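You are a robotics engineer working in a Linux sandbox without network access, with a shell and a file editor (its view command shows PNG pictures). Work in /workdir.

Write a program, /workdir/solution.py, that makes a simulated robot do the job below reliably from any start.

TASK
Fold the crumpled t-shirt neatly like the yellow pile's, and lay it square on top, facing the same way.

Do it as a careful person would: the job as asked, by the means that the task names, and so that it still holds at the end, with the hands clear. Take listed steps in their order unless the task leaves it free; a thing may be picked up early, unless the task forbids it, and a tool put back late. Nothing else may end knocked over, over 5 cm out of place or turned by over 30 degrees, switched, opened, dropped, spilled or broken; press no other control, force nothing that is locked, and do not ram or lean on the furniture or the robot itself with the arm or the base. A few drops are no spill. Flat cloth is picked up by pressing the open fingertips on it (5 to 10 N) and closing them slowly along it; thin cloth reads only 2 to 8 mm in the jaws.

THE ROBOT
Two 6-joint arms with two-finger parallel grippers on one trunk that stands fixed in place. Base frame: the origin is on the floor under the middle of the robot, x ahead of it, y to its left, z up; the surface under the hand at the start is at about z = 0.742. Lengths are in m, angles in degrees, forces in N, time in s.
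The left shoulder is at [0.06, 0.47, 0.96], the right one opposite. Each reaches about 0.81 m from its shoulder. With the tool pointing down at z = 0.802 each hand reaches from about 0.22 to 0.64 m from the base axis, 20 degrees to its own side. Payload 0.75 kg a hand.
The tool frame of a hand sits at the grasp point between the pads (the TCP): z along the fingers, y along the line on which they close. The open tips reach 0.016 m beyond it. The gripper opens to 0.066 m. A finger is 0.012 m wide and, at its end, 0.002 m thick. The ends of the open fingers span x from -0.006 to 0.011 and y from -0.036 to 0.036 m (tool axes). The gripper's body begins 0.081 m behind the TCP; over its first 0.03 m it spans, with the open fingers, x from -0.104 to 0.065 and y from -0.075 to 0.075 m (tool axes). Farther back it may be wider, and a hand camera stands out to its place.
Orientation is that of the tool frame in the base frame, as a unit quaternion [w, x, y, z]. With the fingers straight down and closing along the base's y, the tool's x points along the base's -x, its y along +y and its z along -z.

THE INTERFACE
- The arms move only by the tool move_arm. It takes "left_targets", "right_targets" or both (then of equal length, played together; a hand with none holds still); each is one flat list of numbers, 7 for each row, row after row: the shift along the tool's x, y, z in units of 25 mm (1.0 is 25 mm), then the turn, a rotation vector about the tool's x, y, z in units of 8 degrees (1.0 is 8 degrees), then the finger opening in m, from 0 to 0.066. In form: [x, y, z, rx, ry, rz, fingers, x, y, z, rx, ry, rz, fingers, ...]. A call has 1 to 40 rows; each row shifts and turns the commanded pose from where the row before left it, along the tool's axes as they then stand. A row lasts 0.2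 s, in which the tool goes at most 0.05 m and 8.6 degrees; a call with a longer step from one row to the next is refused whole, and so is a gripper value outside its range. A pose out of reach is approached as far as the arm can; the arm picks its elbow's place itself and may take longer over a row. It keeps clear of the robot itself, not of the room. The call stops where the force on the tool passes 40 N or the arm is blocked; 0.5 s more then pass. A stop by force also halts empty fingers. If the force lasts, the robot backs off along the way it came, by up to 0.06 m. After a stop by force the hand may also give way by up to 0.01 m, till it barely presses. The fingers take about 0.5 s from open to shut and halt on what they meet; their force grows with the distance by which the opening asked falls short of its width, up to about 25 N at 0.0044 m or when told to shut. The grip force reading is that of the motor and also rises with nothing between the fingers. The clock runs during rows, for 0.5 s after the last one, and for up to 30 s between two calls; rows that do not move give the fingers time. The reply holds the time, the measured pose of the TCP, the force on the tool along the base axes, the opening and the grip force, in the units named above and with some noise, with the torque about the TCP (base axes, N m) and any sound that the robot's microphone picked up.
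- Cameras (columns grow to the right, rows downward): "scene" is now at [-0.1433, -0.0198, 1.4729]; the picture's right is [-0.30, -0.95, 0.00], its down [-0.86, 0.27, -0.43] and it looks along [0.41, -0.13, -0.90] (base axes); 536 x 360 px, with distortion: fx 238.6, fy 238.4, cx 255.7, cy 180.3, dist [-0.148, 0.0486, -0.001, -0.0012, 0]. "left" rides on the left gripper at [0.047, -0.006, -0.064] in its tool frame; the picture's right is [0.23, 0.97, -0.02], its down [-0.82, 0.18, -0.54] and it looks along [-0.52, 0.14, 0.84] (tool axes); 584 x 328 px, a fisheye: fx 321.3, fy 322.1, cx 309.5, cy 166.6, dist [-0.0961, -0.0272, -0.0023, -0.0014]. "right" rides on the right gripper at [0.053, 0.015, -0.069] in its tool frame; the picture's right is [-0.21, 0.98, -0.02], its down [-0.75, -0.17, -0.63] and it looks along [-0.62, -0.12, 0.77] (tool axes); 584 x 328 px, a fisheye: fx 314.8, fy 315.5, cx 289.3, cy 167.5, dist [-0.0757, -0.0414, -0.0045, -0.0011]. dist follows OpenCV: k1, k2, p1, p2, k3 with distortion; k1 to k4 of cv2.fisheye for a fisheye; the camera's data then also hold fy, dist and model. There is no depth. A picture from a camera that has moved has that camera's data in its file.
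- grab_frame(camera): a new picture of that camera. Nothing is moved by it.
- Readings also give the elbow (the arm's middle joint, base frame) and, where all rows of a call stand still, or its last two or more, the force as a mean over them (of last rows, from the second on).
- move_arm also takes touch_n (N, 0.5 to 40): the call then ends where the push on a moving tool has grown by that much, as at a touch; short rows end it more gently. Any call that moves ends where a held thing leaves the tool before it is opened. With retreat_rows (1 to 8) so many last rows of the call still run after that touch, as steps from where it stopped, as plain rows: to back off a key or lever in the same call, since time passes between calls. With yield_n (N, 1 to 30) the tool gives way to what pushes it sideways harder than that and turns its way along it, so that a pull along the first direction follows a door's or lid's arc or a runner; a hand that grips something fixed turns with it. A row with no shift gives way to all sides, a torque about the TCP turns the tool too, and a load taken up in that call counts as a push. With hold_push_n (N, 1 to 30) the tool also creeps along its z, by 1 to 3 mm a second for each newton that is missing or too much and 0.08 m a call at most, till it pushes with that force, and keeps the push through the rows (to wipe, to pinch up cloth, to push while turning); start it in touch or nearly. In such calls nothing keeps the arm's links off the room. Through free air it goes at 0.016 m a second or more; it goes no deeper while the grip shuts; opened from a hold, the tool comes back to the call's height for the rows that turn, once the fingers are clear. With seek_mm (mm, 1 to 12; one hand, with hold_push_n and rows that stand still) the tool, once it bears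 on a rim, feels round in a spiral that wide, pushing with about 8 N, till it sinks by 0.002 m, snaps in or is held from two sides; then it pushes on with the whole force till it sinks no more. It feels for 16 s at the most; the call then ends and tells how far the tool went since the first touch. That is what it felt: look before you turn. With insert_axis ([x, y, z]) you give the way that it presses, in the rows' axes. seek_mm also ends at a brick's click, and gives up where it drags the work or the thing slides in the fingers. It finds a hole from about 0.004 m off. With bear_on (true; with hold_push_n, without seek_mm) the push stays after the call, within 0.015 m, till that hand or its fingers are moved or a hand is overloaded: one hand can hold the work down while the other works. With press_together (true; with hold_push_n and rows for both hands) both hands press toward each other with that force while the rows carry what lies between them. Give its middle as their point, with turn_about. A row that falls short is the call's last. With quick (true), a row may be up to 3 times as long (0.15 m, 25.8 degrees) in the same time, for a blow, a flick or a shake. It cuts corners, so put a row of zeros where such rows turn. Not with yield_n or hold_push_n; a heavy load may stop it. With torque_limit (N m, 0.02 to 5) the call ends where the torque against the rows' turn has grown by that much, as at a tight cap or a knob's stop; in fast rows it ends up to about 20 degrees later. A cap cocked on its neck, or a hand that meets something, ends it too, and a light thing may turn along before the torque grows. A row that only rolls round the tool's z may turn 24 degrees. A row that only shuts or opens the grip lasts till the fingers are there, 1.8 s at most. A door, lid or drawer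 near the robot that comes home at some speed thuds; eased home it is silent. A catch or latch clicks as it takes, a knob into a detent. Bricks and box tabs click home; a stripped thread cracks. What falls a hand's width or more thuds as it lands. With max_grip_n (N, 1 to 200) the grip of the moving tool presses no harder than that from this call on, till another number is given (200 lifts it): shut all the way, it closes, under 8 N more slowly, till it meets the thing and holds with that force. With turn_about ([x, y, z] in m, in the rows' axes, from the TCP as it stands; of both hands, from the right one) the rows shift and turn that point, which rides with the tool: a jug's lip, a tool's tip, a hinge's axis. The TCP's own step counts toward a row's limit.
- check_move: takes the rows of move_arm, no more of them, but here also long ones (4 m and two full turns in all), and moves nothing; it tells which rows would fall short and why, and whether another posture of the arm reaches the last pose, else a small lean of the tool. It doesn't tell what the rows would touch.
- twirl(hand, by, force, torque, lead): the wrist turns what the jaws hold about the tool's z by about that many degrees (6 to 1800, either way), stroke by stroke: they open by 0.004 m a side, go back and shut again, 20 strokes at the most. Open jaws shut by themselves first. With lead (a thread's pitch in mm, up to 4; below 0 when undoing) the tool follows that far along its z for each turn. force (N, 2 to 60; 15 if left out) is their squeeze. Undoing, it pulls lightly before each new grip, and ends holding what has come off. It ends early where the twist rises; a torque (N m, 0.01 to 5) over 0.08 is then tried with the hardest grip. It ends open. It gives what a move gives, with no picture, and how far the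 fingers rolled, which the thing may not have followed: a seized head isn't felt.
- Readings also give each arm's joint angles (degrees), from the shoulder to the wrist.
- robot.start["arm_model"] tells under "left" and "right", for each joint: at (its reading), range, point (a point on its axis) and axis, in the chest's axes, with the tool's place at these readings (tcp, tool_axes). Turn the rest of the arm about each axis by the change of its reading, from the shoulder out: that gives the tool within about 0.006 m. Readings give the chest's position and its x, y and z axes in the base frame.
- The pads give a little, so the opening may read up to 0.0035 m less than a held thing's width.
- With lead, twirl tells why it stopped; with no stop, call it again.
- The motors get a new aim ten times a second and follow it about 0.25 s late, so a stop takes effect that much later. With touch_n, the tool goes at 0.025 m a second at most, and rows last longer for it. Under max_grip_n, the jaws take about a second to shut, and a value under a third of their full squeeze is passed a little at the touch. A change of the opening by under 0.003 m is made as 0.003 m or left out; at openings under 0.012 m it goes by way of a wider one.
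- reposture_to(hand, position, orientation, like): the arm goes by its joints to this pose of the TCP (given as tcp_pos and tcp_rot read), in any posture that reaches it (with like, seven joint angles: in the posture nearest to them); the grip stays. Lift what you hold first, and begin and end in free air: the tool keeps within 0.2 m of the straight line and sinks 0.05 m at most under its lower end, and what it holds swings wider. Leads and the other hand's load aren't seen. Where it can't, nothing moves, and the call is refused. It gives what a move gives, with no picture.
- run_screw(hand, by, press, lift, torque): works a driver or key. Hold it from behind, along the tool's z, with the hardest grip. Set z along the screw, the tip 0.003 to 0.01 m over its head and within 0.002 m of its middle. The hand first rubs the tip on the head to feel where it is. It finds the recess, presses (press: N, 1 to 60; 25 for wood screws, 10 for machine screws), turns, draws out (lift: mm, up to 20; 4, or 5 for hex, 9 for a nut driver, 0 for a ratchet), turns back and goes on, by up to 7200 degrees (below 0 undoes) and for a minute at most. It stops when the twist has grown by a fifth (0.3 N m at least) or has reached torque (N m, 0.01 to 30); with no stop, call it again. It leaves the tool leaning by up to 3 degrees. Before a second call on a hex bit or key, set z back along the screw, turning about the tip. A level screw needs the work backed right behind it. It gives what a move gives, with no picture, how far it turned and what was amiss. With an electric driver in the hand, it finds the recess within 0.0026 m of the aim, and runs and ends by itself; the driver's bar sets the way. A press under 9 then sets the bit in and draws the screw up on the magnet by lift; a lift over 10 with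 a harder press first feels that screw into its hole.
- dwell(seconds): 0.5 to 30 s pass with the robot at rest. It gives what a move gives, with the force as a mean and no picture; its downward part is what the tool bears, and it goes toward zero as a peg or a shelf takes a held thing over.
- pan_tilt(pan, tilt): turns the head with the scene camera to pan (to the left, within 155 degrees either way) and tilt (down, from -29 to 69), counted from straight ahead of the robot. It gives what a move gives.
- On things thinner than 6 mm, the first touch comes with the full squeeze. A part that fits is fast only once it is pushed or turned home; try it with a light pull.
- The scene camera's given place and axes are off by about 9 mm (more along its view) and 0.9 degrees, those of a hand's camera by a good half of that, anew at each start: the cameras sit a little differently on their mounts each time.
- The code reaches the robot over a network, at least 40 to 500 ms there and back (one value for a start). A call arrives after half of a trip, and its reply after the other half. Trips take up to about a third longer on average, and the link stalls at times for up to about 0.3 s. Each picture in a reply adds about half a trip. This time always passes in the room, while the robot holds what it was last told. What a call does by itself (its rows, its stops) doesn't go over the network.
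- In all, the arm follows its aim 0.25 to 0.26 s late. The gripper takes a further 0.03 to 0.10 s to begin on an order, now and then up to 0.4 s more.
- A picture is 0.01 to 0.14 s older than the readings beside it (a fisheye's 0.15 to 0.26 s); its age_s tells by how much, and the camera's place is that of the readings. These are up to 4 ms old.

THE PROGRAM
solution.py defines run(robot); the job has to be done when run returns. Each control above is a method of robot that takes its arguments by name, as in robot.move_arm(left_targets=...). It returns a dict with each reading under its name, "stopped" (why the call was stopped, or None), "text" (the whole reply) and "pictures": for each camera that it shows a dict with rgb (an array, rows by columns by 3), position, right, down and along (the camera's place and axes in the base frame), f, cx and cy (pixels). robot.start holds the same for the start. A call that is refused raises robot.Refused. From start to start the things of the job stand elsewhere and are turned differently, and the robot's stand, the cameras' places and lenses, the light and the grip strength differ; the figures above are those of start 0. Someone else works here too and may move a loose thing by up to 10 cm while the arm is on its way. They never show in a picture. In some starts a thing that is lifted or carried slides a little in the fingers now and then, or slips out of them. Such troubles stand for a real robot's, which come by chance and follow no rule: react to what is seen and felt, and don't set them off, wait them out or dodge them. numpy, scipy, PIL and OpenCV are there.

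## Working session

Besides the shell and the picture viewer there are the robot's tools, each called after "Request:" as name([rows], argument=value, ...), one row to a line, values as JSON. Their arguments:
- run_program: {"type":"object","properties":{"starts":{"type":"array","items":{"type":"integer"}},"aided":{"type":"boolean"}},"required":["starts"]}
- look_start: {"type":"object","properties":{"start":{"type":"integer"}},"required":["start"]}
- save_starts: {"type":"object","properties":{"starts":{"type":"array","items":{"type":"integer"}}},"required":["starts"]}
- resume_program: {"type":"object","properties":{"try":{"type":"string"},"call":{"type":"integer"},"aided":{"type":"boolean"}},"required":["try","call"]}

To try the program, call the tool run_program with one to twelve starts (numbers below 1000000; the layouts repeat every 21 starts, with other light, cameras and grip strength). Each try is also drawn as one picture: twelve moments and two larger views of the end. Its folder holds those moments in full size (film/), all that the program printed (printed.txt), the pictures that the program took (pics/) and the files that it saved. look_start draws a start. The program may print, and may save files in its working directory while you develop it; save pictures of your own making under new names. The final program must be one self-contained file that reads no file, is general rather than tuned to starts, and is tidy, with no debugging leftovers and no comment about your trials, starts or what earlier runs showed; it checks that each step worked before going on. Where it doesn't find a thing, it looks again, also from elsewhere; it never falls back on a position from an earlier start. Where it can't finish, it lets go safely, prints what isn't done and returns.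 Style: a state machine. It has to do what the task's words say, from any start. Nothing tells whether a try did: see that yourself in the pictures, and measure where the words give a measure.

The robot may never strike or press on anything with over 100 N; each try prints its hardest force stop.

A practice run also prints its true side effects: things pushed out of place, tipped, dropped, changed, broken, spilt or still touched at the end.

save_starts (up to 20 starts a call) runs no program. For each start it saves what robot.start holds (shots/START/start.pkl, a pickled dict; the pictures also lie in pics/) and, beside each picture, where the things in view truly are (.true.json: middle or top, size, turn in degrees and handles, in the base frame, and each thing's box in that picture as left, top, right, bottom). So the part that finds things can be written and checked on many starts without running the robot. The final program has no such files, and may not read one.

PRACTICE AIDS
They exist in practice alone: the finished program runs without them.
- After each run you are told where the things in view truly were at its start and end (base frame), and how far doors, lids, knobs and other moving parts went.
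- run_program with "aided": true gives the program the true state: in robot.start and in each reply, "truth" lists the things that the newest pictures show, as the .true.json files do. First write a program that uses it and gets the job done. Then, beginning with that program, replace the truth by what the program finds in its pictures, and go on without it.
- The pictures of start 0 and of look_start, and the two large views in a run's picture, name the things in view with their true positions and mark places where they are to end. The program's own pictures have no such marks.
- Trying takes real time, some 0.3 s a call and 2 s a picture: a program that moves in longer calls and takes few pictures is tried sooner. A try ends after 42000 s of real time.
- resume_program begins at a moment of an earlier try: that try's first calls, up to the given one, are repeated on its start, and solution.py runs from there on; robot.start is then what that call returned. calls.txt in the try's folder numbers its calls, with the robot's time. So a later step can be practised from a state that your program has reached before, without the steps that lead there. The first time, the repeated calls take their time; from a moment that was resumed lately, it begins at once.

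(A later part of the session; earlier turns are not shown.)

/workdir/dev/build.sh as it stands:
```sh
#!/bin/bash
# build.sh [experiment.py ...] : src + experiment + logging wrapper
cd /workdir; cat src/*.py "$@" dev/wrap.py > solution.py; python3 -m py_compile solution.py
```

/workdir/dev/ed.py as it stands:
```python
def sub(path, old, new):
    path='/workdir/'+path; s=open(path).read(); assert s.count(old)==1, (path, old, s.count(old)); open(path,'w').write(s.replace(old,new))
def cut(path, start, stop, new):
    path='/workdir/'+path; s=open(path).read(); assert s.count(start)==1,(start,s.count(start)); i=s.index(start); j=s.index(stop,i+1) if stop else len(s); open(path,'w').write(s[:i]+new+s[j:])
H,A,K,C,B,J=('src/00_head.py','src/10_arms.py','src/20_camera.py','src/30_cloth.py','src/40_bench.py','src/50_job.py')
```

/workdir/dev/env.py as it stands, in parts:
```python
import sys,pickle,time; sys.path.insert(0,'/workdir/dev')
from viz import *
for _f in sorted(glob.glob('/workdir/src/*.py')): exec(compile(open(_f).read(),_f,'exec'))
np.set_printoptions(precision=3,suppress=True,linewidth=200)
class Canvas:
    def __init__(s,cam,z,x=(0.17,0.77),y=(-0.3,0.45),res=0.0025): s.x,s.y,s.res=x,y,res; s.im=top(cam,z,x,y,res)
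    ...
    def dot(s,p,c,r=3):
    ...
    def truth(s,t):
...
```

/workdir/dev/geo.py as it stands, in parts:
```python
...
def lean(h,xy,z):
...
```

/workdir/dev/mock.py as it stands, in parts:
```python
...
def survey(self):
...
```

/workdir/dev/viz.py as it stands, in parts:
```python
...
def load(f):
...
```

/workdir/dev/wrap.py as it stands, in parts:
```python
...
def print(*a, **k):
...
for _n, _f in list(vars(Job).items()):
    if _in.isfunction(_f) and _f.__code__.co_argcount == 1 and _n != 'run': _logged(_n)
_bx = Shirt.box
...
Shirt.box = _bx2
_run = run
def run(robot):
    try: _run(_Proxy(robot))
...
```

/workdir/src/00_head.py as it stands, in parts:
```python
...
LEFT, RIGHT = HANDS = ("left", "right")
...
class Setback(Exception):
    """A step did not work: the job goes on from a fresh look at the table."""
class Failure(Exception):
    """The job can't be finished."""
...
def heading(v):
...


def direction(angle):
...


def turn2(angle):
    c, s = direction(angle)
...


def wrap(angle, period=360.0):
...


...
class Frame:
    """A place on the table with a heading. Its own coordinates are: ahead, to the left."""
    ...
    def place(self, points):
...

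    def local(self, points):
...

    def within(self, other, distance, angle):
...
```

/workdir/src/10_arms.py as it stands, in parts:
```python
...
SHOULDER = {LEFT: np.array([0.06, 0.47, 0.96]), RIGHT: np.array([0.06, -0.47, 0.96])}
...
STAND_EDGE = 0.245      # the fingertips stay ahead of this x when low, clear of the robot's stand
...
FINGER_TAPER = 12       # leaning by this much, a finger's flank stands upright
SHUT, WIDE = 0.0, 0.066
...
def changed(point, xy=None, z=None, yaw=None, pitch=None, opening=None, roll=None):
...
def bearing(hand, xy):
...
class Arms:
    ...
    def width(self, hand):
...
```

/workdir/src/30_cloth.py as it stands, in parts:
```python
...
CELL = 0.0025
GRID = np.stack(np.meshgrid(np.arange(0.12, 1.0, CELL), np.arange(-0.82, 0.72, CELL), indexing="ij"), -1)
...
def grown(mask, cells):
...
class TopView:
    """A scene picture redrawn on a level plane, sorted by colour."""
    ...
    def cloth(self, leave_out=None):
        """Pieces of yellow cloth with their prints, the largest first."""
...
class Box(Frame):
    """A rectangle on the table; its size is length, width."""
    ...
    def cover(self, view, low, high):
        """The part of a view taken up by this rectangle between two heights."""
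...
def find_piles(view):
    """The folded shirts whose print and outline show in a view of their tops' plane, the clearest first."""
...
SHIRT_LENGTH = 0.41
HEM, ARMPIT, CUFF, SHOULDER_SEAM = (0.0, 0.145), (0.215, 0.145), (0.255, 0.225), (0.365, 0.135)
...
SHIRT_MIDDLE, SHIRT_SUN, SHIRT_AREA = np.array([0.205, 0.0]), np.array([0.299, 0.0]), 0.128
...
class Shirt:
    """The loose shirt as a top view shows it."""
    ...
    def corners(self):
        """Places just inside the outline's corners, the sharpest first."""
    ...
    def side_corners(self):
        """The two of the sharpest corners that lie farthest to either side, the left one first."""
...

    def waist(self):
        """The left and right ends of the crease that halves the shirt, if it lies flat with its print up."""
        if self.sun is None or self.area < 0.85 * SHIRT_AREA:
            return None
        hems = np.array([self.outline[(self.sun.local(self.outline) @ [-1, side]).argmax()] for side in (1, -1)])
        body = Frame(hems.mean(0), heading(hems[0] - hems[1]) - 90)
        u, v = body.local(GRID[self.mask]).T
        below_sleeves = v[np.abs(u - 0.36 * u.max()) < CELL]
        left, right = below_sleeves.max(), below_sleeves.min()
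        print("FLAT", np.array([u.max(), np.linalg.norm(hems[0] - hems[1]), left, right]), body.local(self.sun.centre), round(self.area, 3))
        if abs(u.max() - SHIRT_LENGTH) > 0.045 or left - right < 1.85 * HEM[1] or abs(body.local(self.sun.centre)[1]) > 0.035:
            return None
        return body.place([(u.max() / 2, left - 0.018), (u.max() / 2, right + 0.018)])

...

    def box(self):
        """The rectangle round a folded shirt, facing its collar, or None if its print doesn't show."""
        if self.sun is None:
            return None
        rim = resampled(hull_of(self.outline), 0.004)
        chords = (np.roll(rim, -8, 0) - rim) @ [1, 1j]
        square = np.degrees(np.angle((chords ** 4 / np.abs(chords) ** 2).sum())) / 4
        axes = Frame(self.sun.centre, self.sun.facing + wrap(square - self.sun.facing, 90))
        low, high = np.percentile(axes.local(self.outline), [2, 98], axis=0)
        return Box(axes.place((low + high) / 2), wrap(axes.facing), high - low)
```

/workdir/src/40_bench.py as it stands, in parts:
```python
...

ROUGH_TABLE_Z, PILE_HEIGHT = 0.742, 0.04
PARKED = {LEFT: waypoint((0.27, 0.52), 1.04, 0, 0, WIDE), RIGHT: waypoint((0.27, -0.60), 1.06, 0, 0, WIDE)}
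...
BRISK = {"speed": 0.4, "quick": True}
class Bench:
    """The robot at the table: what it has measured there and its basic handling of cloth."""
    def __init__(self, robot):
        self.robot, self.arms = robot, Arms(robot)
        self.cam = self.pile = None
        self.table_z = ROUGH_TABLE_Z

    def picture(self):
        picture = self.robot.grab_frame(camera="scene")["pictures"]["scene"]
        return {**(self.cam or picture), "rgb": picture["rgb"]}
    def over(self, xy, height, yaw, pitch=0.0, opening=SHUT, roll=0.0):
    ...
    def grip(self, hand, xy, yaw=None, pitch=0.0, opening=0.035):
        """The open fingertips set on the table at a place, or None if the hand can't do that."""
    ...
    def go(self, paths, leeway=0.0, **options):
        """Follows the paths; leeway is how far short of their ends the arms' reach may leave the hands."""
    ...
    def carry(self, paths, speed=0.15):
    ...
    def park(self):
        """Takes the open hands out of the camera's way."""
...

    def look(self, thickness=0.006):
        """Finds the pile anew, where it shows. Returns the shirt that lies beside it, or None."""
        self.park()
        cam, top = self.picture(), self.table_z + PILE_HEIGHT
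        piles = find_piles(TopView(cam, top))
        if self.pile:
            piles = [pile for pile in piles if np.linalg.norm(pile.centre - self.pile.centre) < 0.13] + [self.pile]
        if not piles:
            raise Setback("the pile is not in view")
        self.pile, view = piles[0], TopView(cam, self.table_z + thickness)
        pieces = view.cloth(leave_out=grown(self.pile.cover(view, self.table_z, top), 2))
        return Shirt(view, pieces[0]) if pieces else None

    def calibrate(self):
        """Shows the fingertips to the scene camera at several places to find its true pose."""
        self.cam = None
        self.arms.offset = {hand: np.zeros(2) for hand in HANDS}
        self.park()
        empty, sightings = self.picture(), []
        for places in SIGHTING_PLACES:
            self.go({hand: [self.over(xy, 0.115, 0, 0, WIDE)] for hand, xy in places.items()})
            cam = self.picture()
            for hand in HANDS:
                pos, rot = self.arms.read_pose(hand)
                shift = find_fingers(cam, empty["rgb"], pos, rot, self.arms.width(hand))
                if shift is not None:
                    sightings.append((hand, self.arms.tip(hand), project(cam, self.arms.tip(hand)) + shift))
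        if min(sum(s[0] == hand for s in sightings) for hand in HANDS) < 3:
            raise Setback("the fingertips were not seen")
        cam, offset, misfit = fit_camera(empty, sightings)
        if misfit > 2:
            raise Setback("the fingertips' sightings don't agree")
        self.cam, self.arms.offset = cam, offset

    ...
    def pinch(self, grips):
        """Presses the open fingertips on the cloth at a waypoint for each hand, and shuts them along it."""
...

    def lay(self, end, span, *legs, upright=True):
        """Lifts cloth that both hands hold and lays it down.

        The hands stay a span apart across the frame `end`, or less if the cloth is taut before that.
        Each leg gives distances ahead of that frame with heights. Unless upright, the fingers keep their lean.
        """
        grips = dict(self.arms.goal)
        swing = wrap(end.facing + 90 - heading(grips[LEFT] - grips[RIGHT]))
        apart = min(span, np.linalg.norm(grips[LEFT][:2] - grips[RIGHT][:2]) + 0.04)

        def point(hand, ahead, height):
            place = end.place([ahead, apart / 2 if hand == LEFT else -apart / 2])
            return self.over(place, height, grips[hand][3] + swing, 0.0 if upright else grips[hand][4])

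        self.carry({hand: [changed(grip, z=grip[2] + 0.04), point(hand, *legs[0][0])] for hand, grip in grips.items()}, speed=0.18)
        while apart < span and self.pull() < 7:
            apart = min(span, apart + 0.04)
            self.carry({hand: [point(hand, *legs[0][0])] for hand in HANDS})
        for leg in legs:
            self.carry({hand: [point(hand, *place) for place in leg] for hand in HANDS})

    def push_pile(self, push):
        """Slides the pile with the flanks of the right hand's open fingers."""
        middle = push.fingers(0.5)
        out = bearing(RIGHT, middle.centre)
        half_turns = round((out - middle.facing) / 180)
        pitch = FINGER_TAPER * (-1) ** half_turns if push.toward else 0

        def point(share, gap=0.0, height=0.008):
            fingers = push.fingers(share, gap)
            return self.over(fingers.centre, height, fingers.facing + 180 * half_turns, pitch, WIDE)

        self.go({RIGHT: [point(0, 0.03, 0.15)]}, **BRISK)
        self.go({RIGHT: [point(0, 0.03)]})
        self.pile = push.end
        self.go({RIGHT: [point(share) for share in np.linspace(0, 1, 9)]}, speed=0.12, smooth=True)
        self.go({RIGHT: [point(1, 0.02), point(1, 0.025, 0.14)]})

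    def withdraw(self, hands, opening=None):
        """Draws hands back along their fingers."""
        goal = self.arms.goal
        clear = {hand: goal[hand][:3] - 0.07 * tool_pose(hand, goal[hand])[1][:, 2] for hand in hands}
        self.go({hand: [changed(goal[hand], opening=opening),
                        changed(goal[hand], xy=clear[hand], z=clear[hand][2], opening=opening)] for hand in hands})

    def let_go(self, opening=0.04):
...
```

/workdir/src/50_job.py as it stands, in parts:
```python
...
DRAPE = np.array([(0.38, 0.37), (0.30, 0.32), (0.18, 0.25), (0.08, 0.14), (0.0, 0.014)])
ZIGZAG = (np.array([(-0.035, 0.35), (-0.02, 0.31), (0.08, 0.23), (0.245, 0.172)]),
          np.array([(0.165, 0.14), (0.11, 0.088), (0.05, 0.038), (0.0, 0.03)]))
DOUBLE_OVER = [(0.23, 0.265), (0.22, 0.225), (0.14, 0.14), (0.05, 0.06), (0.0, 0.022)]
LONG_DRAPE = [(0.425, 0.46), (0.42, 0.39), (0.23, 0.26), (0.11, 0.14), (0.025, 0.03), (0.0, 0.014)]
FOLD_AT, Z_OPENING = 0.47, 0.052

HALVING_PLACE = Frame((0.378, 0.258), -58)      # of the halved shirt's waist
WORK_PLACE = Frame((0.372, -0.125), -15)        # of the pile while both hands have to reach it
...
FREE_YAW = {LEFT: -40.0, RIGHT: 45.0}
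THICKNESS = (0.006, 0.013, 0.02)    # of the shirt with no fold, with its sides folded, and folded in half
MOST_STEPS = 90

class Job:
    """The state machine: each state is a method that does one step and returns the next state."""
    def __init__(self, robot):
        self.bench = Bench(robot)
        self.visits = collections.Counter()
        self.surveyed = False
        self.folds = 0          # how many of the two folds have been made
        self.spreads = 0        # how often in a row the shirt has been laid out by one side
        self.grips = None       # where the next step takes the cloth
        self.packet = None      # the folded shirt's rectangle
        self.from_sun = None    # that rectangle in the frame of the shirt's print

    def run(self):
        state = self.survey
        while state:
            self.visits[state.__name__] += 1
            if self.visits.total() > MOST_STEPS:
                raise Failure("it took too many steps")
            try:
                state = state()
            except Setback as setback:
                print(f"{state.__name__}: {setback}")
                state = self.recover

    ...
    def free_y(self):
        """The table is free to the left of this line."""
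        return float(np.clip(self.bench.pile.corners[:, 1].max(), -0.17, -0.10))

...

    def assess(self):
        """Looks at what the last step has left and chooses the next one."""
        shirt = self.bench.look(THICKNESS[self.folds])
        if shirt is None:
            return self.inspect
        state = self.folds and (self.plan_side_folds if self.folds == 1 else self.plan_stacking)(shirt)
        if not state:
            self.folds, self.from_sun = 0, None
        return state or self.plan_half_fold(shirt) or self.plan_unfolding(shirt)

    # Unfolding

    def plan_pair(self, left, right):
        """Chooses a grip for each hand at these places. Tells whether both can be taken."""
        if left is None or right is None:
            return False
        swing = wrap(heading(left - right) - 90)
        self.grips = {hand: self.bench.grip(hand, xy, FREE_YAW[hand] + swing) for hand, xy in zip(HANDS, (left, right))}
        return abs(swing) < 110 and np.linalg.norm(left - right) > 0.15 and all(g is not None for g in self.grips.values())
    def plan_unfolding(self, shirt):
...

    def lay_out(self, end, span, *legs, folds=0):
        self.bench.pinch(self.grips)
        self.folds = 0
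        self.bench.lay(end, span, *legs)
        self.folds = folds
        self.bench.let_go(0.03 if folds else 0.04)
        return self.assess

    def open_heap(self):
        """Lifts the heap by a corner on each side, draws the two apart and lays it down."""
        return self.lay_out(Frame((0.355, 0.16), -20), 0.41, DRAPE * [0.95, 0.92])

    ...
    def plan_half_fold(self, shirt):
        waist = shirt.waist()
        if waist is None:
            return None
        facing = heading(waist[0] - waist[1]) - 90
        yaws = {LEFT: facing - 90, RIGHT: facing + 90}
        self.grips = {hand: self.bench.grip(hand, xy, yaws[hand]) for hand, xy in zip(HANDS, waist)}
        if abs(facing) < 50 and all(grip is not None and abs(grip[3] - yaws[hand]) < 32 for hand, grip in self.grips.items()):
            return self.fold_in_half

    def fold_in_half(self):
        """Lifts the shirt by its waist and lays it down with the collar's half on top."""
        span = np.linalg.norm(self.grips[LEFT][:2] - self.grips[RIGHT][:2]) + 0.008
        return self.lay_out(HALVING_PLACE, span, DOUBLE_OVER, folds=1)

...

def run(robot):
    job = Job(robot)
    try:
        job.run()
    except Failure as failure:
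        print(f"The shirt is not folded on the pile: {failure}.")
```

View /workdir/m1.png

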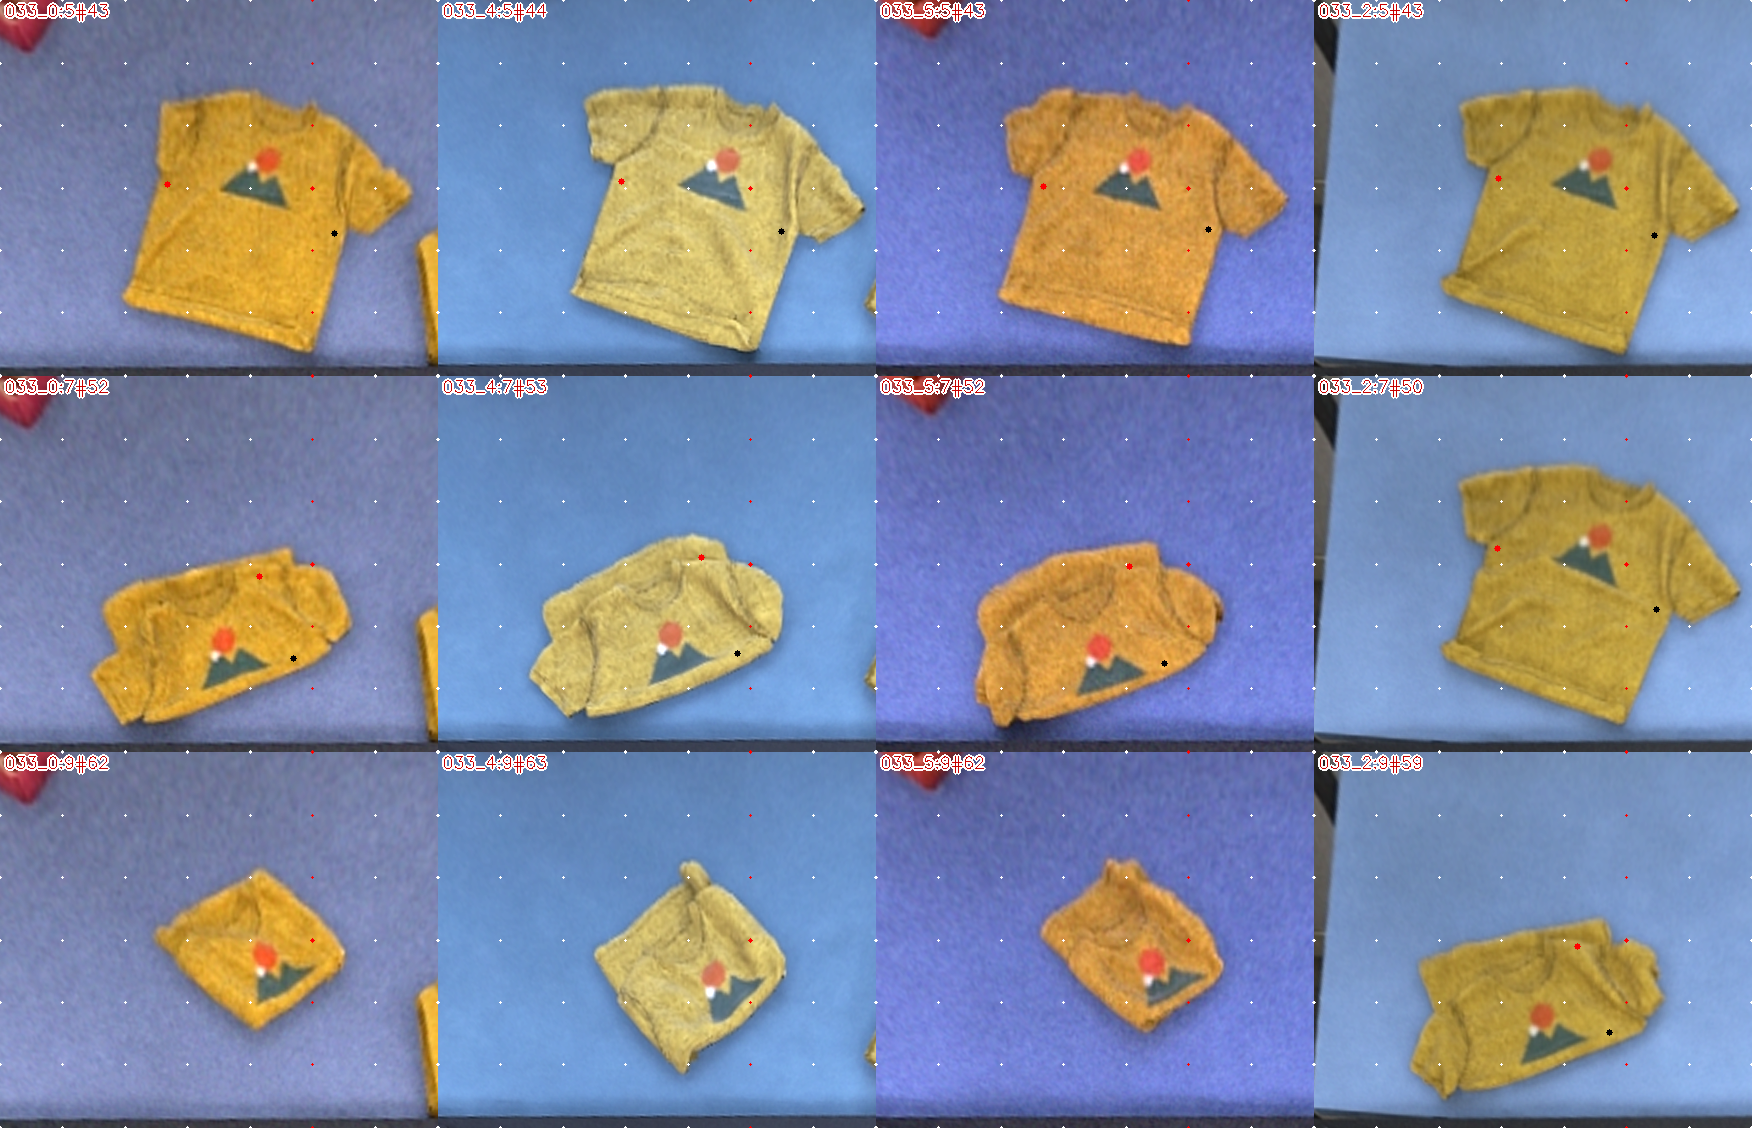

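```bash
cd /workdir && mkdir -p old/v034 && cp src/*.py old/v034/ && cat > src/35_push.py <<'E'
# ---------------------------------------------------------------- sliding the pile

class Push:
    """A steady push by the right hand's two fingertips on one side of a box, which takes it to another frame."""

    def __init__(self, box, goal):
        self.box, self.end = box, Box(goal.centre, goal.facing, box.size)
        self.turn = wrap(goal.facing - box.facing)
        way = Frame(box.centre, box.facing + self.turn / 2).local(goal.centre)
        self.length, self.toward = max(np.linalg.norm(way), 1e-4), 90 * round(heading(way) / 90)
        drift = np.radians(heading(way) - self.toward)
        self.depth = box.size[self.toward // 90 % 2] / 2 + 0.005
        # The table's friction has its line of action between the fingertips, so the box stays square to them.
        lever = box.size.prod() / 7 * np.radians(self.turn) / self.length
        self.offset = -self.depth * np.tan(drift) - lever / np.cos(drift)
        self.strain = max(abs(drift) / np.radians(11), abs(self.offset) / 0.035)

    def after(self, share):
        """The box's frame after a share of the way."""
        centre = self.box.centre + share * turn2((share - 1) * self.turn / 2) @ (self.end.centre - self.box.centre)
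        return Frame(centre, self.box.facing + share * self.turn)

    def fingers(self, share, gap=0.0):
        """The fingertips' frame after a share of the way, a gap short of the box."""
        box = self.after(share)
        frame = Frame(box.centre, box.facing + self.toward)
        return Frame(frame.place([-self.depth - gap, self.offset]), frame.facing)

    def cost(self):
        ends = np.array([self.fingers(0, 0.025).centre, self.fingers(1, 0.02).centre])
        reachable = ends[:, 0].min() > STAND_EDGE + 0.025 and np.linalg.norm(ends - SHOULDER[RIGHT][:2], axis=1).max() < 0.62
        return 1 + 2 * self.length + 1.5 * self.strain ** 4 + 100 * (not reachable)


def next_push(box, goal, leftmost):
    """The first of the one or two pushes that take a box close to a goal most surely."""
    def cost(first):
        return first.cost() + Push(first.end, goal).cost()

    near = [Frame(goal.centre + 0.008 * direction(a), goal.facing + turn) for a in range(0, 360, 45) for turn in (-4, -2, 0, 2, 4)]
    single = min((Push(box, stop) for stop in near), key=Push.cost)
    low, high = np.sort([box.centre, goal.centre], axis=0)
    low, high = low - [0.015, 0.06], np.minimum(high + 0.06, [1, max(high[1], leftmost) + 0.01])
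    middle = goal.facing + wrap(box.facing - goal.facing) / 2
    firsts = [Push(box, Frame((x, y), middle + turn)) for turn in range(-35, 36, 7)
              for x in np.arange(low[0], high[0], 0.012) for y in np.arange(low[1], high[1], 0.02)]
    first = min((push for push in firsts if push.strain < 1), key=cost, default=single)
    if Push(box, goal).cost() < min(single.cost() + 0.3, cost(first)):
        return Push(box, goal)
    return single if single.cost() < cost(first) else first


E
python3 - <<'E'
import sys; sys.path.insert(0,'/workdir/dev')
from ed import *
cut(B,'    def push_pile(self, push):','    def withdraw(self','''    def push_pile(self, push):
        """Slides the pile with the flanks of the right hand's open fingers, and learns how askew they are."""
        if push.length > 0.22:
            push = Push(push.box, push.after(0.45))
        middle = push.fingers(0.5)
        half_turns = round((bearing(RIGHT, middle.centre) - middle.facing) / 180)
        pitch = FINGER_TAPER * (-1) ** half_turns if push.toward else 0
        skew = self.skew + 2 * np.sin(np.radians(push.toward))

        def point(share, gap=0.0, height=0.008):
            fingers = push.fingers(share, gap)
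            return self.over(fingers.centre, height, fingers.facing - skew + 180 * half_turns, pitch, WIDE)

        self.go({RIGHT: [point(0, 0.028, 0.16)]}, **BRISK)
        self.go({RIGHT: [point(0, 0.028)]}, leeway=0.02)
        self.pile = push.end
        self.go({RIGHT: [point(share) for share in np.linspace(0, 1, 9)]}, leeway=0.05, speed=0.12, smooth=True)
        self.go({RIGHT: [point(1, 0.02), point(1, 0.025, 0.15)]}, leeway=0.02)
        if not self.find_pile():
            raise Setback("the pile was not seen after a push")
        self.skew = np.clip(self.skew + 0.7 * wrap(self.pile.facing - push.end.facing), -9, 9)

''')
cut(B,'    def look(self, thickness=0.006):','    def calibrate(self)','''    def find_pile(self):
        """Takes a new picture and finds the pile in it, near where it should be. Tells whether it shows."""
        self.park()
        self.cam = self.picture()
        if self.load:
            mark = self.top_mark()
            piles = [Box(mark.place(self.load.centre), mark.facing + self.load.facing, self.pile.size)] if mark else []
        else:
            piles = find_piles(TopView(self.cam, self.table_z + PILE_HEIGHT))
        piles = [pile for pile in piles if not self.pile or pile.within(self.pile, 0.15, 60)]
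        self.pile = piles[0] if piles else self.pile
        return bool(piles)

    def on_pile(self):
        """The cloth at the pile's place, as the last picture shows it at the height of a shirt laid on top."""
        view = TopView(self.cam, self.table_z + PILE_HEIGHT + FOLDED_HEIGHT)
        shirts = [Shirt(view, piece) for piece in view.cloth()]
        return max(shirts, key=lambda shirt: shirt.depth(self.pile.centre)[0], default=None)

    def top_mark(self):
        """A frame that rides with the shirt on the pile: at its print's sun, square to its edges."""
        top = self.on_pile()
        return top and top.sun and Frame(top.sun.centre, top.box().facing)

    def look(self, thickness=0.006):
        """Finds the pile anew, where it shows. Returns the shirt that lies beside it, or None."""
        self.find_pile()
        if not self.pile:
            raise Setback("the pile is not in view")
        view = TopView(self.cam, self.table_z + thickness)
        pieces = view.cloth(leave_out=grown(self.pile.cover(view, self.table_z, self.table_z + PILE_HEIGHT), 2))
        return Shirt(view, pieces[0]) if pieces else None

''')
sub(B,'''        self.table_z = ROUGH_TABLE_Z
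''','''        self.table_z = ROUGH_TABLE_Z
        self.skew = 0.0         # how far the right hand's fingertips are turned from where they are read
        self.load = None        # with the shirt on the pile: the pile's frame as seen from that shirt's mark
''')
sub(B,'ROUGH_TABLE_Z, PILE_HEIGHT = 0.742, 0.04','ROUGH_TABLE_Z, PILE_HEIGHT, FOLDED_HEIGHT = 0.742, 0.04, 0.028')
cut(C,'    def waist(self):','    def box(self)','''    def waist(self, below_collar):
        """The left and right ends of the crease that halves the shirt, if it lies flat with its print up."""
        if self.sun is None or self.area < 0.85 * SHIRT_AREA:
            return None
        hems = np.array([self.outline[(self.sun.local(self.outline) @ [-1, side]).argmax()] for side in (1, -1)])
        body = Frame(hems.mean(0), heading(hems[0] - hems[1]) - 90)
        u, v = body.local(GRID[self.mask]).T
        below_sleeves = v[np.abs(u - 0.36 * u.max()) < CELL]
        left, right = below_sleeves.max(), below_sleeves.min()
        if abs(u.max() - SHIRT_LENGTH) > 0.055 or left - right < 1.85 * HEM[1] or abs(body.local(self.sun.centre)[1]) > 0.035:
            return None
        return body.place([(u.max() - below_collar, left - 0.018), (u.max() - below_collar, right + 0.018)])

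    def halved(self, width):
        """The middle panel of a given width, if the shirt lies folded in half with its print up."""
        if self.sun is None or not 0.42 < self.area / SHIRT_AREA < 0.72:
            return None
        u, v = self.sun.local(self.outline).T
        waist = (u < -0.07) & (np.abs(v) < 0.11)
        if waist.sum() < 30:
            return None
        body = Frame(self.sun.centre, self.sun.facing - np.degrees(np.arctan(np.polyfit(v[waist], u[waist], 1)[0])))
        u, v = body.local(self.outline).T
        low, high = np.median(u[waist]), u[np.abs(v) < width / 2].max()
        if min(v.max(), -v.min()) < 0.9 * HEM[1] or abs(high - low - 0.54 * SHIRT_LENGTH) > 0.03:
            return None
        return Box(body.place([(low + high) / 2, 0]), body.facing, (high - low, width))

''')
cut(J,'ZIGZAG = (','DOUBLE_OVER = ','''ZIGZAG = (np.array([(0.20, 0.32), (-0.025, 0.35)]),
          np.array([(-0.01, 0.31), (0.08, 0.23), (0.245, 0.172)]),
          np.array([(0.165, 0.14), (0.11, 0.088), (0.05, 0.038), (0.0, 0.03)]))
''')
sub(J,'FOLD_AT, Z_OPENING = 0.47, 0.052\n','''
# Where the halved shirt is pinched, from the middle of its panel, as shares of the pile's length and width.
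CREASE = {LEFT: np.array([-0.39, -0.47]), RIGHT: np.array([0.25, -0.47])}
CREASE_OPENING, CREASE_BULGE = 0.052, 0.012
''')
sub(J,'THICKNESS = (0.006, 0.013, 0.02)    # of the shirt with no fold, with its sides folded, and folded in half\n','')
cut(J,'        self.folds = 0          # how many','    def run(self):','''        self.halved = False     # whether the shirt has been folded in half
        self.spreads = 0        # how often in a row the shirt has been laid out by one side
        self.grips = None       # where the next step takes the cloth
        self.home = None        # where the pile belongs
        self.pushes = 0         # how often the pile has been pushed toward its present goal
        self.pile_away = False
        self.stacked = False

''')
sub(J,'self.bench.pile.corners[:, 1].max()','self.home.corners[:, 1].max()')
cut(J,'    def assess(self):','    # Unfolding','''    def assess(self):
        """Looks at what the last step has left and chooses the next one."""
        if self.stacked:
            return self.return_pile
        shirt = self.bench.look(0.013 if self.halved else 0.006)
        if not self.pile_away:
            self.home = self.bench.pile
        if shirt is None:
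            return self.inspect
        state = self.halved and self.plan_side_folds(shirt)
        if state:
            return state
        self.halved = False
        return self.return_pile if self.pile_away else self.plan_half_fold(shirt) or self.plan_unfolding(shirt)

''')
cut(J,'    def lay_out(self, end','    def open_heap','''    def lay_out(self, end, span, *legs, opening=0.04):
        self.bench.pinch(self.grips)
        self.halved = False
        self.bench.lay(end, span, *legs)
        self.bench.let_go(opening)
        return self.assess

''')
sub(J,'waist = shirt.waist()','waist = shirt.waist(0.93 * self.bench.pile.size[0])')
cut(J,'        return self.lay_out(HALVING_PLACE, span, DOUBLE_OVER, folds=1)','def run(robot):','''        self.lay_out(HALVING_PLACE, span, DOUBLE_OVER, opening=0.03)
        self.halved, self.pushes = True, 0
        return self.assess

    def plan_side_folds(self, shirt):
        pile = self.bench.pile
        panel = shirt.halved(pile.size[1])
        if panel is None:
            return None
        self.grips = {hand: self.bench.grip(hand, panel.place(CREASE[hand] * pile.size), panel.facing, pitch, CREASE_OPENING)
                      for hand, pitch in zip(HANDS, (0, -16))}
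        if all(grip is not None and abs(grip[3] - panel.facing) < 32 for grip in self.grips.values()):
            return self.fold_onto_pile if self.pile_at(self.work_place(), 0.014, 9) else self.bring_pile

    def fold_onto_pile(self):
        """Lifts the shirt by its right crease, so that this side falls behind it, and lays it on the pile over its left side."""
        pile = self.bench.pile
        span = np.linalg.norm(self.grips[LEFT][:2] - self.grips[RIGHT][:2]) + 0.006
        end = Frame(pile.place((CREASE[LEFT] + CREASE[RIGHT]) / 2 * pile.size + [0, CREASE_BULGE]), pile.facing + 90)
        self.pushes = 0
        self.lay_out(end, span, *(leg + [0, PILE_HEIGHT] for leg in ZIGZAG), opening=0.03)
        return self.inspect

    def inspect(self):
        """Checks that the shirt lies square on the pile."""
        bench, pile = self.bench, self.bench.pile
        bench.park()
        bench.cam = bench.picture()
        mark = bench.top_mark()
        if mark is None:
            raise Failure("the print doesn't show")
        bench.load = Frame(mark.local(pile.centre), pile.facing - mark.facing)
        self.stacked, self.pushes = True, 0
        return self.return_pile

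    # Moving the pile

    def work_place(self):
        return Frame(WORK_PLACE.centre, np.clip(self.bench.pile.facing, WORK_PLACE.facing - 7, WORK_PLACE.facing + 3))

    def pile_at(self, goal, distance, angle):
        """Whether the pile is near enough to a goal; after many pushes, less near will do."""
        slack = min(1 + max(self.pushes - 3, 0) / 4, 2)
        return self.bench.pile.within(goal, slack * distance, slack * angle)

    def push_toward(self, goal):
        self.pile_away, self.pushes = True, self.pushes + 1
        if self.pushes > MOST_PUSHES:
            raise Failure("the pile doesn't go where it is pushed")
        self.bench.push_pile(next_push(self.bench.pile, goal, WORK_PLACE.centre[1]))

    def bring_pile(self):
        """Slides the pile to where both hands reach it."""
        self.push_toward(self.work_place())
        return self.assess if self.pile_at(self.work_place(), 0.014, 9) else self.bring_pile

    def return_pile(self):
        """Slides the pile back to its place."""
        if not self.pile_at(self.home, 0.016, 8):
            self.push_toward(self.home)
            return self.return_pile
        self.pile_away = False
        return None if self.stacked else self.assess


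''')
sub(J,'MOST_STEPS = 90','MOST_STEPS, MOST_PUSHES = 110, 12')
sub(B,'def lay(self, end, span, *legs, upright=True):','def lay(self, end, span, *legs):')
sub(B,' Unless upright, the fingers keep their lean.','')
sub(B,', 0.0 if upright else grips[hand][4])',')')
E
cat > dev/t12.py <<'E'
import sys,json; sys.path.insert(0,'/workdir/dev')
from env import *
P=json.load(open('dev/piles.json')); P['3']=[[0.543,-0.426],2]; P['7']=[[0.53,-0.38],10]; P['x']=[[0.55,-0.26],30]; P['y']=[[0.55,-0.26],-30];  P['z']=[[0.3,-0.26],30]; P['w']=[[0.3,-0.26],-30]; P['v']=[[0.54,-0.5],-30]
for k,(c,f) in P.items():
    out=k+': '; box=Box(c,f,(0.229,0.189)); T=0
    for leg in range(2):
        for _ in range(8):
            b=Frame(c,f) if leg else Frame(WORK_PLACE.centre,np.clip(box.facing,-22,-12))
            if box.within(b,0.014,8): break
            t=time.time(); p=next_push(box,b,-0.125); T=max(T,time.time()-t)
            if p.length>0.22: p=Push(p.box,p.after(0.45))
            box=p.end
            out+=f'[{p.toward} {box.centre[0]:.2f},{box.centre[1]:.2f},{box.facing:.0f} s{p.strain:.1f}{"!" if p.cost()>90 else ""}]'
        out+='  <>  '
    print(out,round(T,2))
E
python3 dev/t12.py
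```

```text
0: [-90 0.33,-0.33,-2 s0.6][90 0.37,-0.12,-12 s0.4]  <>  [-90 0.36,-0.27,4 s0.2][180 0.32,-0.27,7 s0.5]  <>   0.11
1: [180 0.37,-0.30,6 s0.2][90 0.37,-0.12,-12 s0.2]  <>  [-90 0.42,-0.32,20 s0.9][0 0.51,-0.30,-5 s0.5]  <>   0.22
2: [90 0.41,-0.32,23 s0.4][90 0.37,-0.12,-12 s0.4]  <>  [-90 0.36,-0.23,7 s0.4][-90 0.39,-0.36,6 s0.9][-90 0.44,-0.51,6 s0.9]  <>   0.27
4: [90 0.42,-0.15,-25 s0.3][180 0.37,-0.12,-22 s0.2]  <>  [-90 0.35,-0.23,-17 s0.7][-90 0.34,-0.37,-9 s0.6][90 0.35,-0.30,-24 s0.5]  <>   0.09
5: [90 0.38,-0.29,-5 s0.6][90 0.38,-0.12,-8 s0.6]  <>  [-90 0.38,-0.26,-6 s0.6][-90 0.39,-0.43,-3 s0.6]  <>   0.15
6: [90 0.35,-0.29,-17 s0.5][90 0.38,-0.12,-13 s0.5]  <>  [-90 0.36,-0.26,-16 s0.5][-90 0.32,-0.43,-19 s0.5]  <>   0.19
8: [90 0.37,-0.12,-8 s0.6]  <>  [-90 0.39,-0.29,34 s0.5][0 0.42,-0.27,34 s0.1]  <>   0.12
9: [90 0.38,-0.12,-8 s0.3]  <>  [-90 0.39,-0.30,10 s0.5]  <>   0.11
10: [90 0.36,-0.30,5 s0.4][90 0.37,-0.12,-12 s0.4]  <>  [-90 0.35,-0.29,-16 s0.6][-90 0.32,-0.48,-20 s0.6]  <>   0.26
11: [180 0.38,-0.34,12 s0.4][90 0.37,-0.12,-12 s0.2]  <>  [-90 0.38,-0.23,2 s0.7][-90 0.42,-0.36,27 s0.8][0 0.48,-0.34,-1 s1.0]  <>   0.21
12: [90 0.39,-0.34,-5 s0.7][90 0.38,-0.12,-8 s0.7]  <>  [-90 0.38,-0.30,-4 s0.4][-90 0.39,-0.51,2 s0.4]  <>   0.25
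13: [180 0.36,-0.24,-4 s0.3][90 0.37,-0.12,-12 s0.2]  <>  [-90 0.41,-0.30,24 s0.9][-90 0.43,-0.36,-7 s1.0][90 0.46,-0.26,-14 s0.5]  <>   0.13
14: [180 0.36,-0.41,-1 s0.2][90 0.36,-0.28,-6 s0.3][90 0.37,-0.12,-12 s0.3]  <>  [-90 0.42,-0.31,22 s1.0][-90 0.45,-0.49,-11 s0.5][90 0.47,-0.43,-15 s0.3]  <>   0.26
15: [-90 0.35,-0.35,10 s0.4][90 0.35,-0.25,0 s0.6][90 0.37,-0.12,-12 s0.5]  <>  [-90 0.37,-0.27,24 s0.5][-180 0.33,-0.29,19 s0.2]  <>   0.13
16: [90 0.37,-0.12,-12 s0.6]  <>  [-90 0.34,-0.31,4 s0.6]  <>   0.13
17: [-180 0.36,-0.40,4 s0.4][90 0.35,-0.28,-3 s0.2][90 0.37,-0.12,-12 s0.2]  <>  [-90 0.39,-0.28,5 s1.0][-90 0.42,-0.40,6 s0.9][0 0.47,-0.40,-3 s0.5]  <>   0.23
18: [90 0.41,-0.26,-7 s0.4][90 0.43,-0.14,-17 s0.2][-180 0.37,-0.12,-17 s0.0]  <>  [-90 0.37,-0.25,24 s0.8][-90 0.40,-0.37,-6 s0.6]  <>   0.18
19: [90 0.33,-0.32,-13 s0.2][90 0.37,-0.12,-13 s0.2]  <>  [-90 0.34,-0.28,-13 s0.2][-90 0.30,-0.48,-13 s0.2]  <>   0.36
3: [90 0.57,-0.29,-40 s0.6][180 0.54,-0.25,-45 s0.6][180 0.37,-0.12,-22 s0.3]  <>  [-90 0.36,-0.28,-1 s0.7][-90 0.40,-0.49,36 s0.5][0 0.54,-0.43,2 s0.4]  <>   0.3
7: [90 0.55,-0.24,-36 s0.7][180 0.37,-0.12,-24 s0.4]  <>  [-90 0.35,-0.26,-1 s0.7][-90 0.41,-0.44,33 s0.6][0 0.53,-0.38,10 s0.4]  <>   0.25
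x: [90 0.49,-0.12,9 s0.4][-180 0.37,-0.12,-12 s0.4!]  <>  [-90 0.41,-0.32,23 s0.8][0 0.55,-0.26,30 s0.4]  <>   0.17
y: [180 0.38,-0.13,-26 s0.8]  <>  [0 0.56,-0.25,-34 s0.4!]  <>   0.18
z: [0 0.38,-0.22,9 s0.6!][90 0.37,-0.12,-12 s0.6]  <>  [-90 0.37,-0.24,16 s0.6][180 0.30,-0.26,30 s0.6]  <>   0.11
w: [90 0.37,-0.12,-22 s0.2!]  <>  [-90 0.30,-0.26,-30 s0.3]  <>   0.1
v: [180 0.36,-0.44,2 s0.4][90 0.35,-0.30,-4 s0.2][90 0.37,-0.12,-12 s0.2]  <>  [-90 0.37,-0.29,-0 s0.5][-90 0.42,-0.50,13 s0.6][0 0.55,-0.50,-26 s0.6]  <>   0.3
```

```bash
cd /workdir && python3 - <<'E'
import sys; sys.path.insert(0,'/workdir/dev')
from ed import *
cut('src/35_push.py','        reachable = ends','def next_push','''        beyond = max(0, STAND_EDGE + 0.03 - ends[:, 0].min(), np.linalg.norm(ends - SHOULDER[RIGHT][:2], axis=1).max() - 0.61)
        return 1 + 2 * self.length + 1.2 * self.strain ** 4 + 150 * beyond


''')
sub('dev/wrap.py',"and _n != 'run'","and _n not in ('run', 'work_place')")
sub('dev/wrap.py',"_run = run\n",'''def truth_of(b, name):
    return [t for t in (b.robot.truth or []) if t['name'].startswith(name)]
_pp = Bench.push_pile
def _pp2(s, p):
    q = p if p.length <= 0.22 else Push(p.box, p.after(0.45))
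    try: _pp(s, p)
    finally: print('PUSH', q.toward, round(q.strain, 2), 'len', round(q.length, 2), 'aim', q.end.centre, round(q.end.facing), 'miss', q.end.local(s.pile.centre), round(s.pile.facing - q.end.facing, 1), 'skew', round(s.skew, 1),
                   [(s.pile.local(t['centre'][:2]), round(t['yaw'] + 90 - s.pile.facing)) for t in truth_of(s, 'folded yellow')])
Bench.push_pile = _pp2
_hv = Shirt.halved
def _hv2(s, w):
    b = _hv(s, w); print('HALVED', round(s.area / SHIRT_AREA, 2), b and (b.centre, round(b.facing, 1), b.size, b.local(s.sun.centre))); return b
Shirt.halved = _hv2
_run = run
''')
E
cat > dev/x2.py <<'E'
def run(robot):
    job = Job(robot); b = job.bench; A = b.arms
    job.survey(); shirt = b.look(); job.home = b.pile
    print('HOME', b.pile.centre, b.pile.facing, robot.start['pictures']['scene']['f'])
    for _ in range(3):
        try:
            b.pinch({LEFT: b.grip(LEFT, shirt.side_corners()[0])})
            b.carry({LEFT: [changed(A.goal[LEFT], z=b.table_z + 0.1), b.over((0.50, 0.2), 0.35, -20), b.over((0.50, 0.42), 0.2, 0), b.over((0.50, 0.38), 0.08, 0)]}, speed=0.24)
            b.let_go(); b.look(); break
        except Setback as s: print('SETBACK', s); b.let_go(); shirt = b.look()
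    def loop(state):
        job.pushes = 0
        while True:
            try:
                if getattr(state(), '__name__', None) != state.__name__: return
            except Setback as s: print('SETBACK', s); b.look()
    loop(job.bring_pile)
    def dry(name, paths):
        try: b.go(paths, leeway=0.0)
        except Setback as s: print('SETBACK', name, s)
    S = Frame(HALVING_PLACE.place([0.105, 0]), HALVING_PLACE.facing); pile = b.pile
    g = {h: b.grip(h, S.place(CREASE[h] * pile.size), S.facing, p) for h, p in zip(HANDS, (0, -16))}
    print('GRIPS', g)
    dry('pick', {h: [changed(g[h], z=g[h][2] + 0.12), changed(g[h], z=g[h][2] + 0.004)] for h in HANDS})
    end = Frame(pile.place((CREASE[LEFT] + CREASE[RIGHT]) / 2 * pile.size + [0, CREASE_BULGE]), pile.facing + 90); sw = b.pile.facing - S.facing
    for leg in ZIGZAG:
        dry('z', {h: [b.over(end.place([a, s * 0.076]), z + PILE_HEIGHT, g[h][3] + sw, 0, 0.015) for a, z in leg] for h, s in zip(HANDS, (1, -1))})
    try: b.withdraw(HANDS, 0.03)
    except Setback as s: print('SETBACK withdraw', s)
    b.look()
    loop(job.return_pile)
E
dev/build.sh; python3 dev/mock.py 033_0:5 033_0:7 033_0:7 033_0:7 033_0:7 | grep -v '^   ' | cut -c1-200 | tail -40; dev/build.sh dev/x2.py
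```

```text
STATE bring_pile call 17 wall 1
  #18 t=28.0 w=1 rows=7 {'quick': True} ['']
  #19 t=29.4 w=1 rows=4  ['']
  #20 t=30.8 w=1 rows=4  ['']
  #21 t=32.4 w=1 rows=5  ['']
  #22 t=34.4 w=1 rows=7 {'quick': True} ['']
  picture 4 call #23 find_pile/_bp2
PUSH -90 0.58 len 0.06 aim [ 0.333 -0.325] -3 miss [-0.012  0.06 ] 9.4 skew 9.0 []
STATE bring_pile call 23 wall 1
  #24 t=36.4 w=1 rows=7 {'quick': True} ['']
  #25 t=37.8 w=1 rows=4  ['']
  #26 t=39.2 w=1 rows=4  ['']
  #27 t=40.8 w=1 rows=5  ['']
  #28 t=42.8 w=1 rows=7 {'quick': True} ['']
  picture 5 call #29 find_pile/_bp2
PUSH -90 0.58 len 0.06 aim [ 0.333 -0.325] -3 miss [-0.012  0.06 ] 9.4 skew 9.0 []
STATE bring_pile call 29 wall 1
  #30 t=44.8 w=1 rows=7 {'quick': True} ['']
  #31 t=46.2 w=1 rows=4  ['']
  #32 t=47.6 w=1 rows=4  ['']
  #33 t=49.2 w=1 rows=5  ['']
  #34 t=51.2 w=1 rows=7 {'quick': True} ['']
PUSH -90 0.58 len 0.06 aim [ 0.333 -0.325] -3 miss [0. 0.] 0.0 skew 9.0 []
Traceback (most recent call last):
  File "/workdir/solution.py", line 1275, in run
  File "/workdir/solution.py", line 1190, in run
  File "/workdir/solution.py", line 982, in run
  File "/workdir/solution.py", line 1249, in g
  File "/workdir/solution.py", line 1175, in bring_pile
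  File "/workdir/solution.py", line 1171, in push_toward
  File "/workdir/solution.py", line 1265, in _pp2
  File "/workdir/solution.py", line 911, in push_pile
  File "/workdir/solution.py", line 780, in find_pile
  File "/workdir/solution.py", line 1227, in _bp2
  File "/workdir/solution.py", line 743, in picture
  File "/workdir/solution.py", line 1209, in g
  File "/workdir/dev/mock.py", line 23, in grab_frame
IndexError: list index out of range
```

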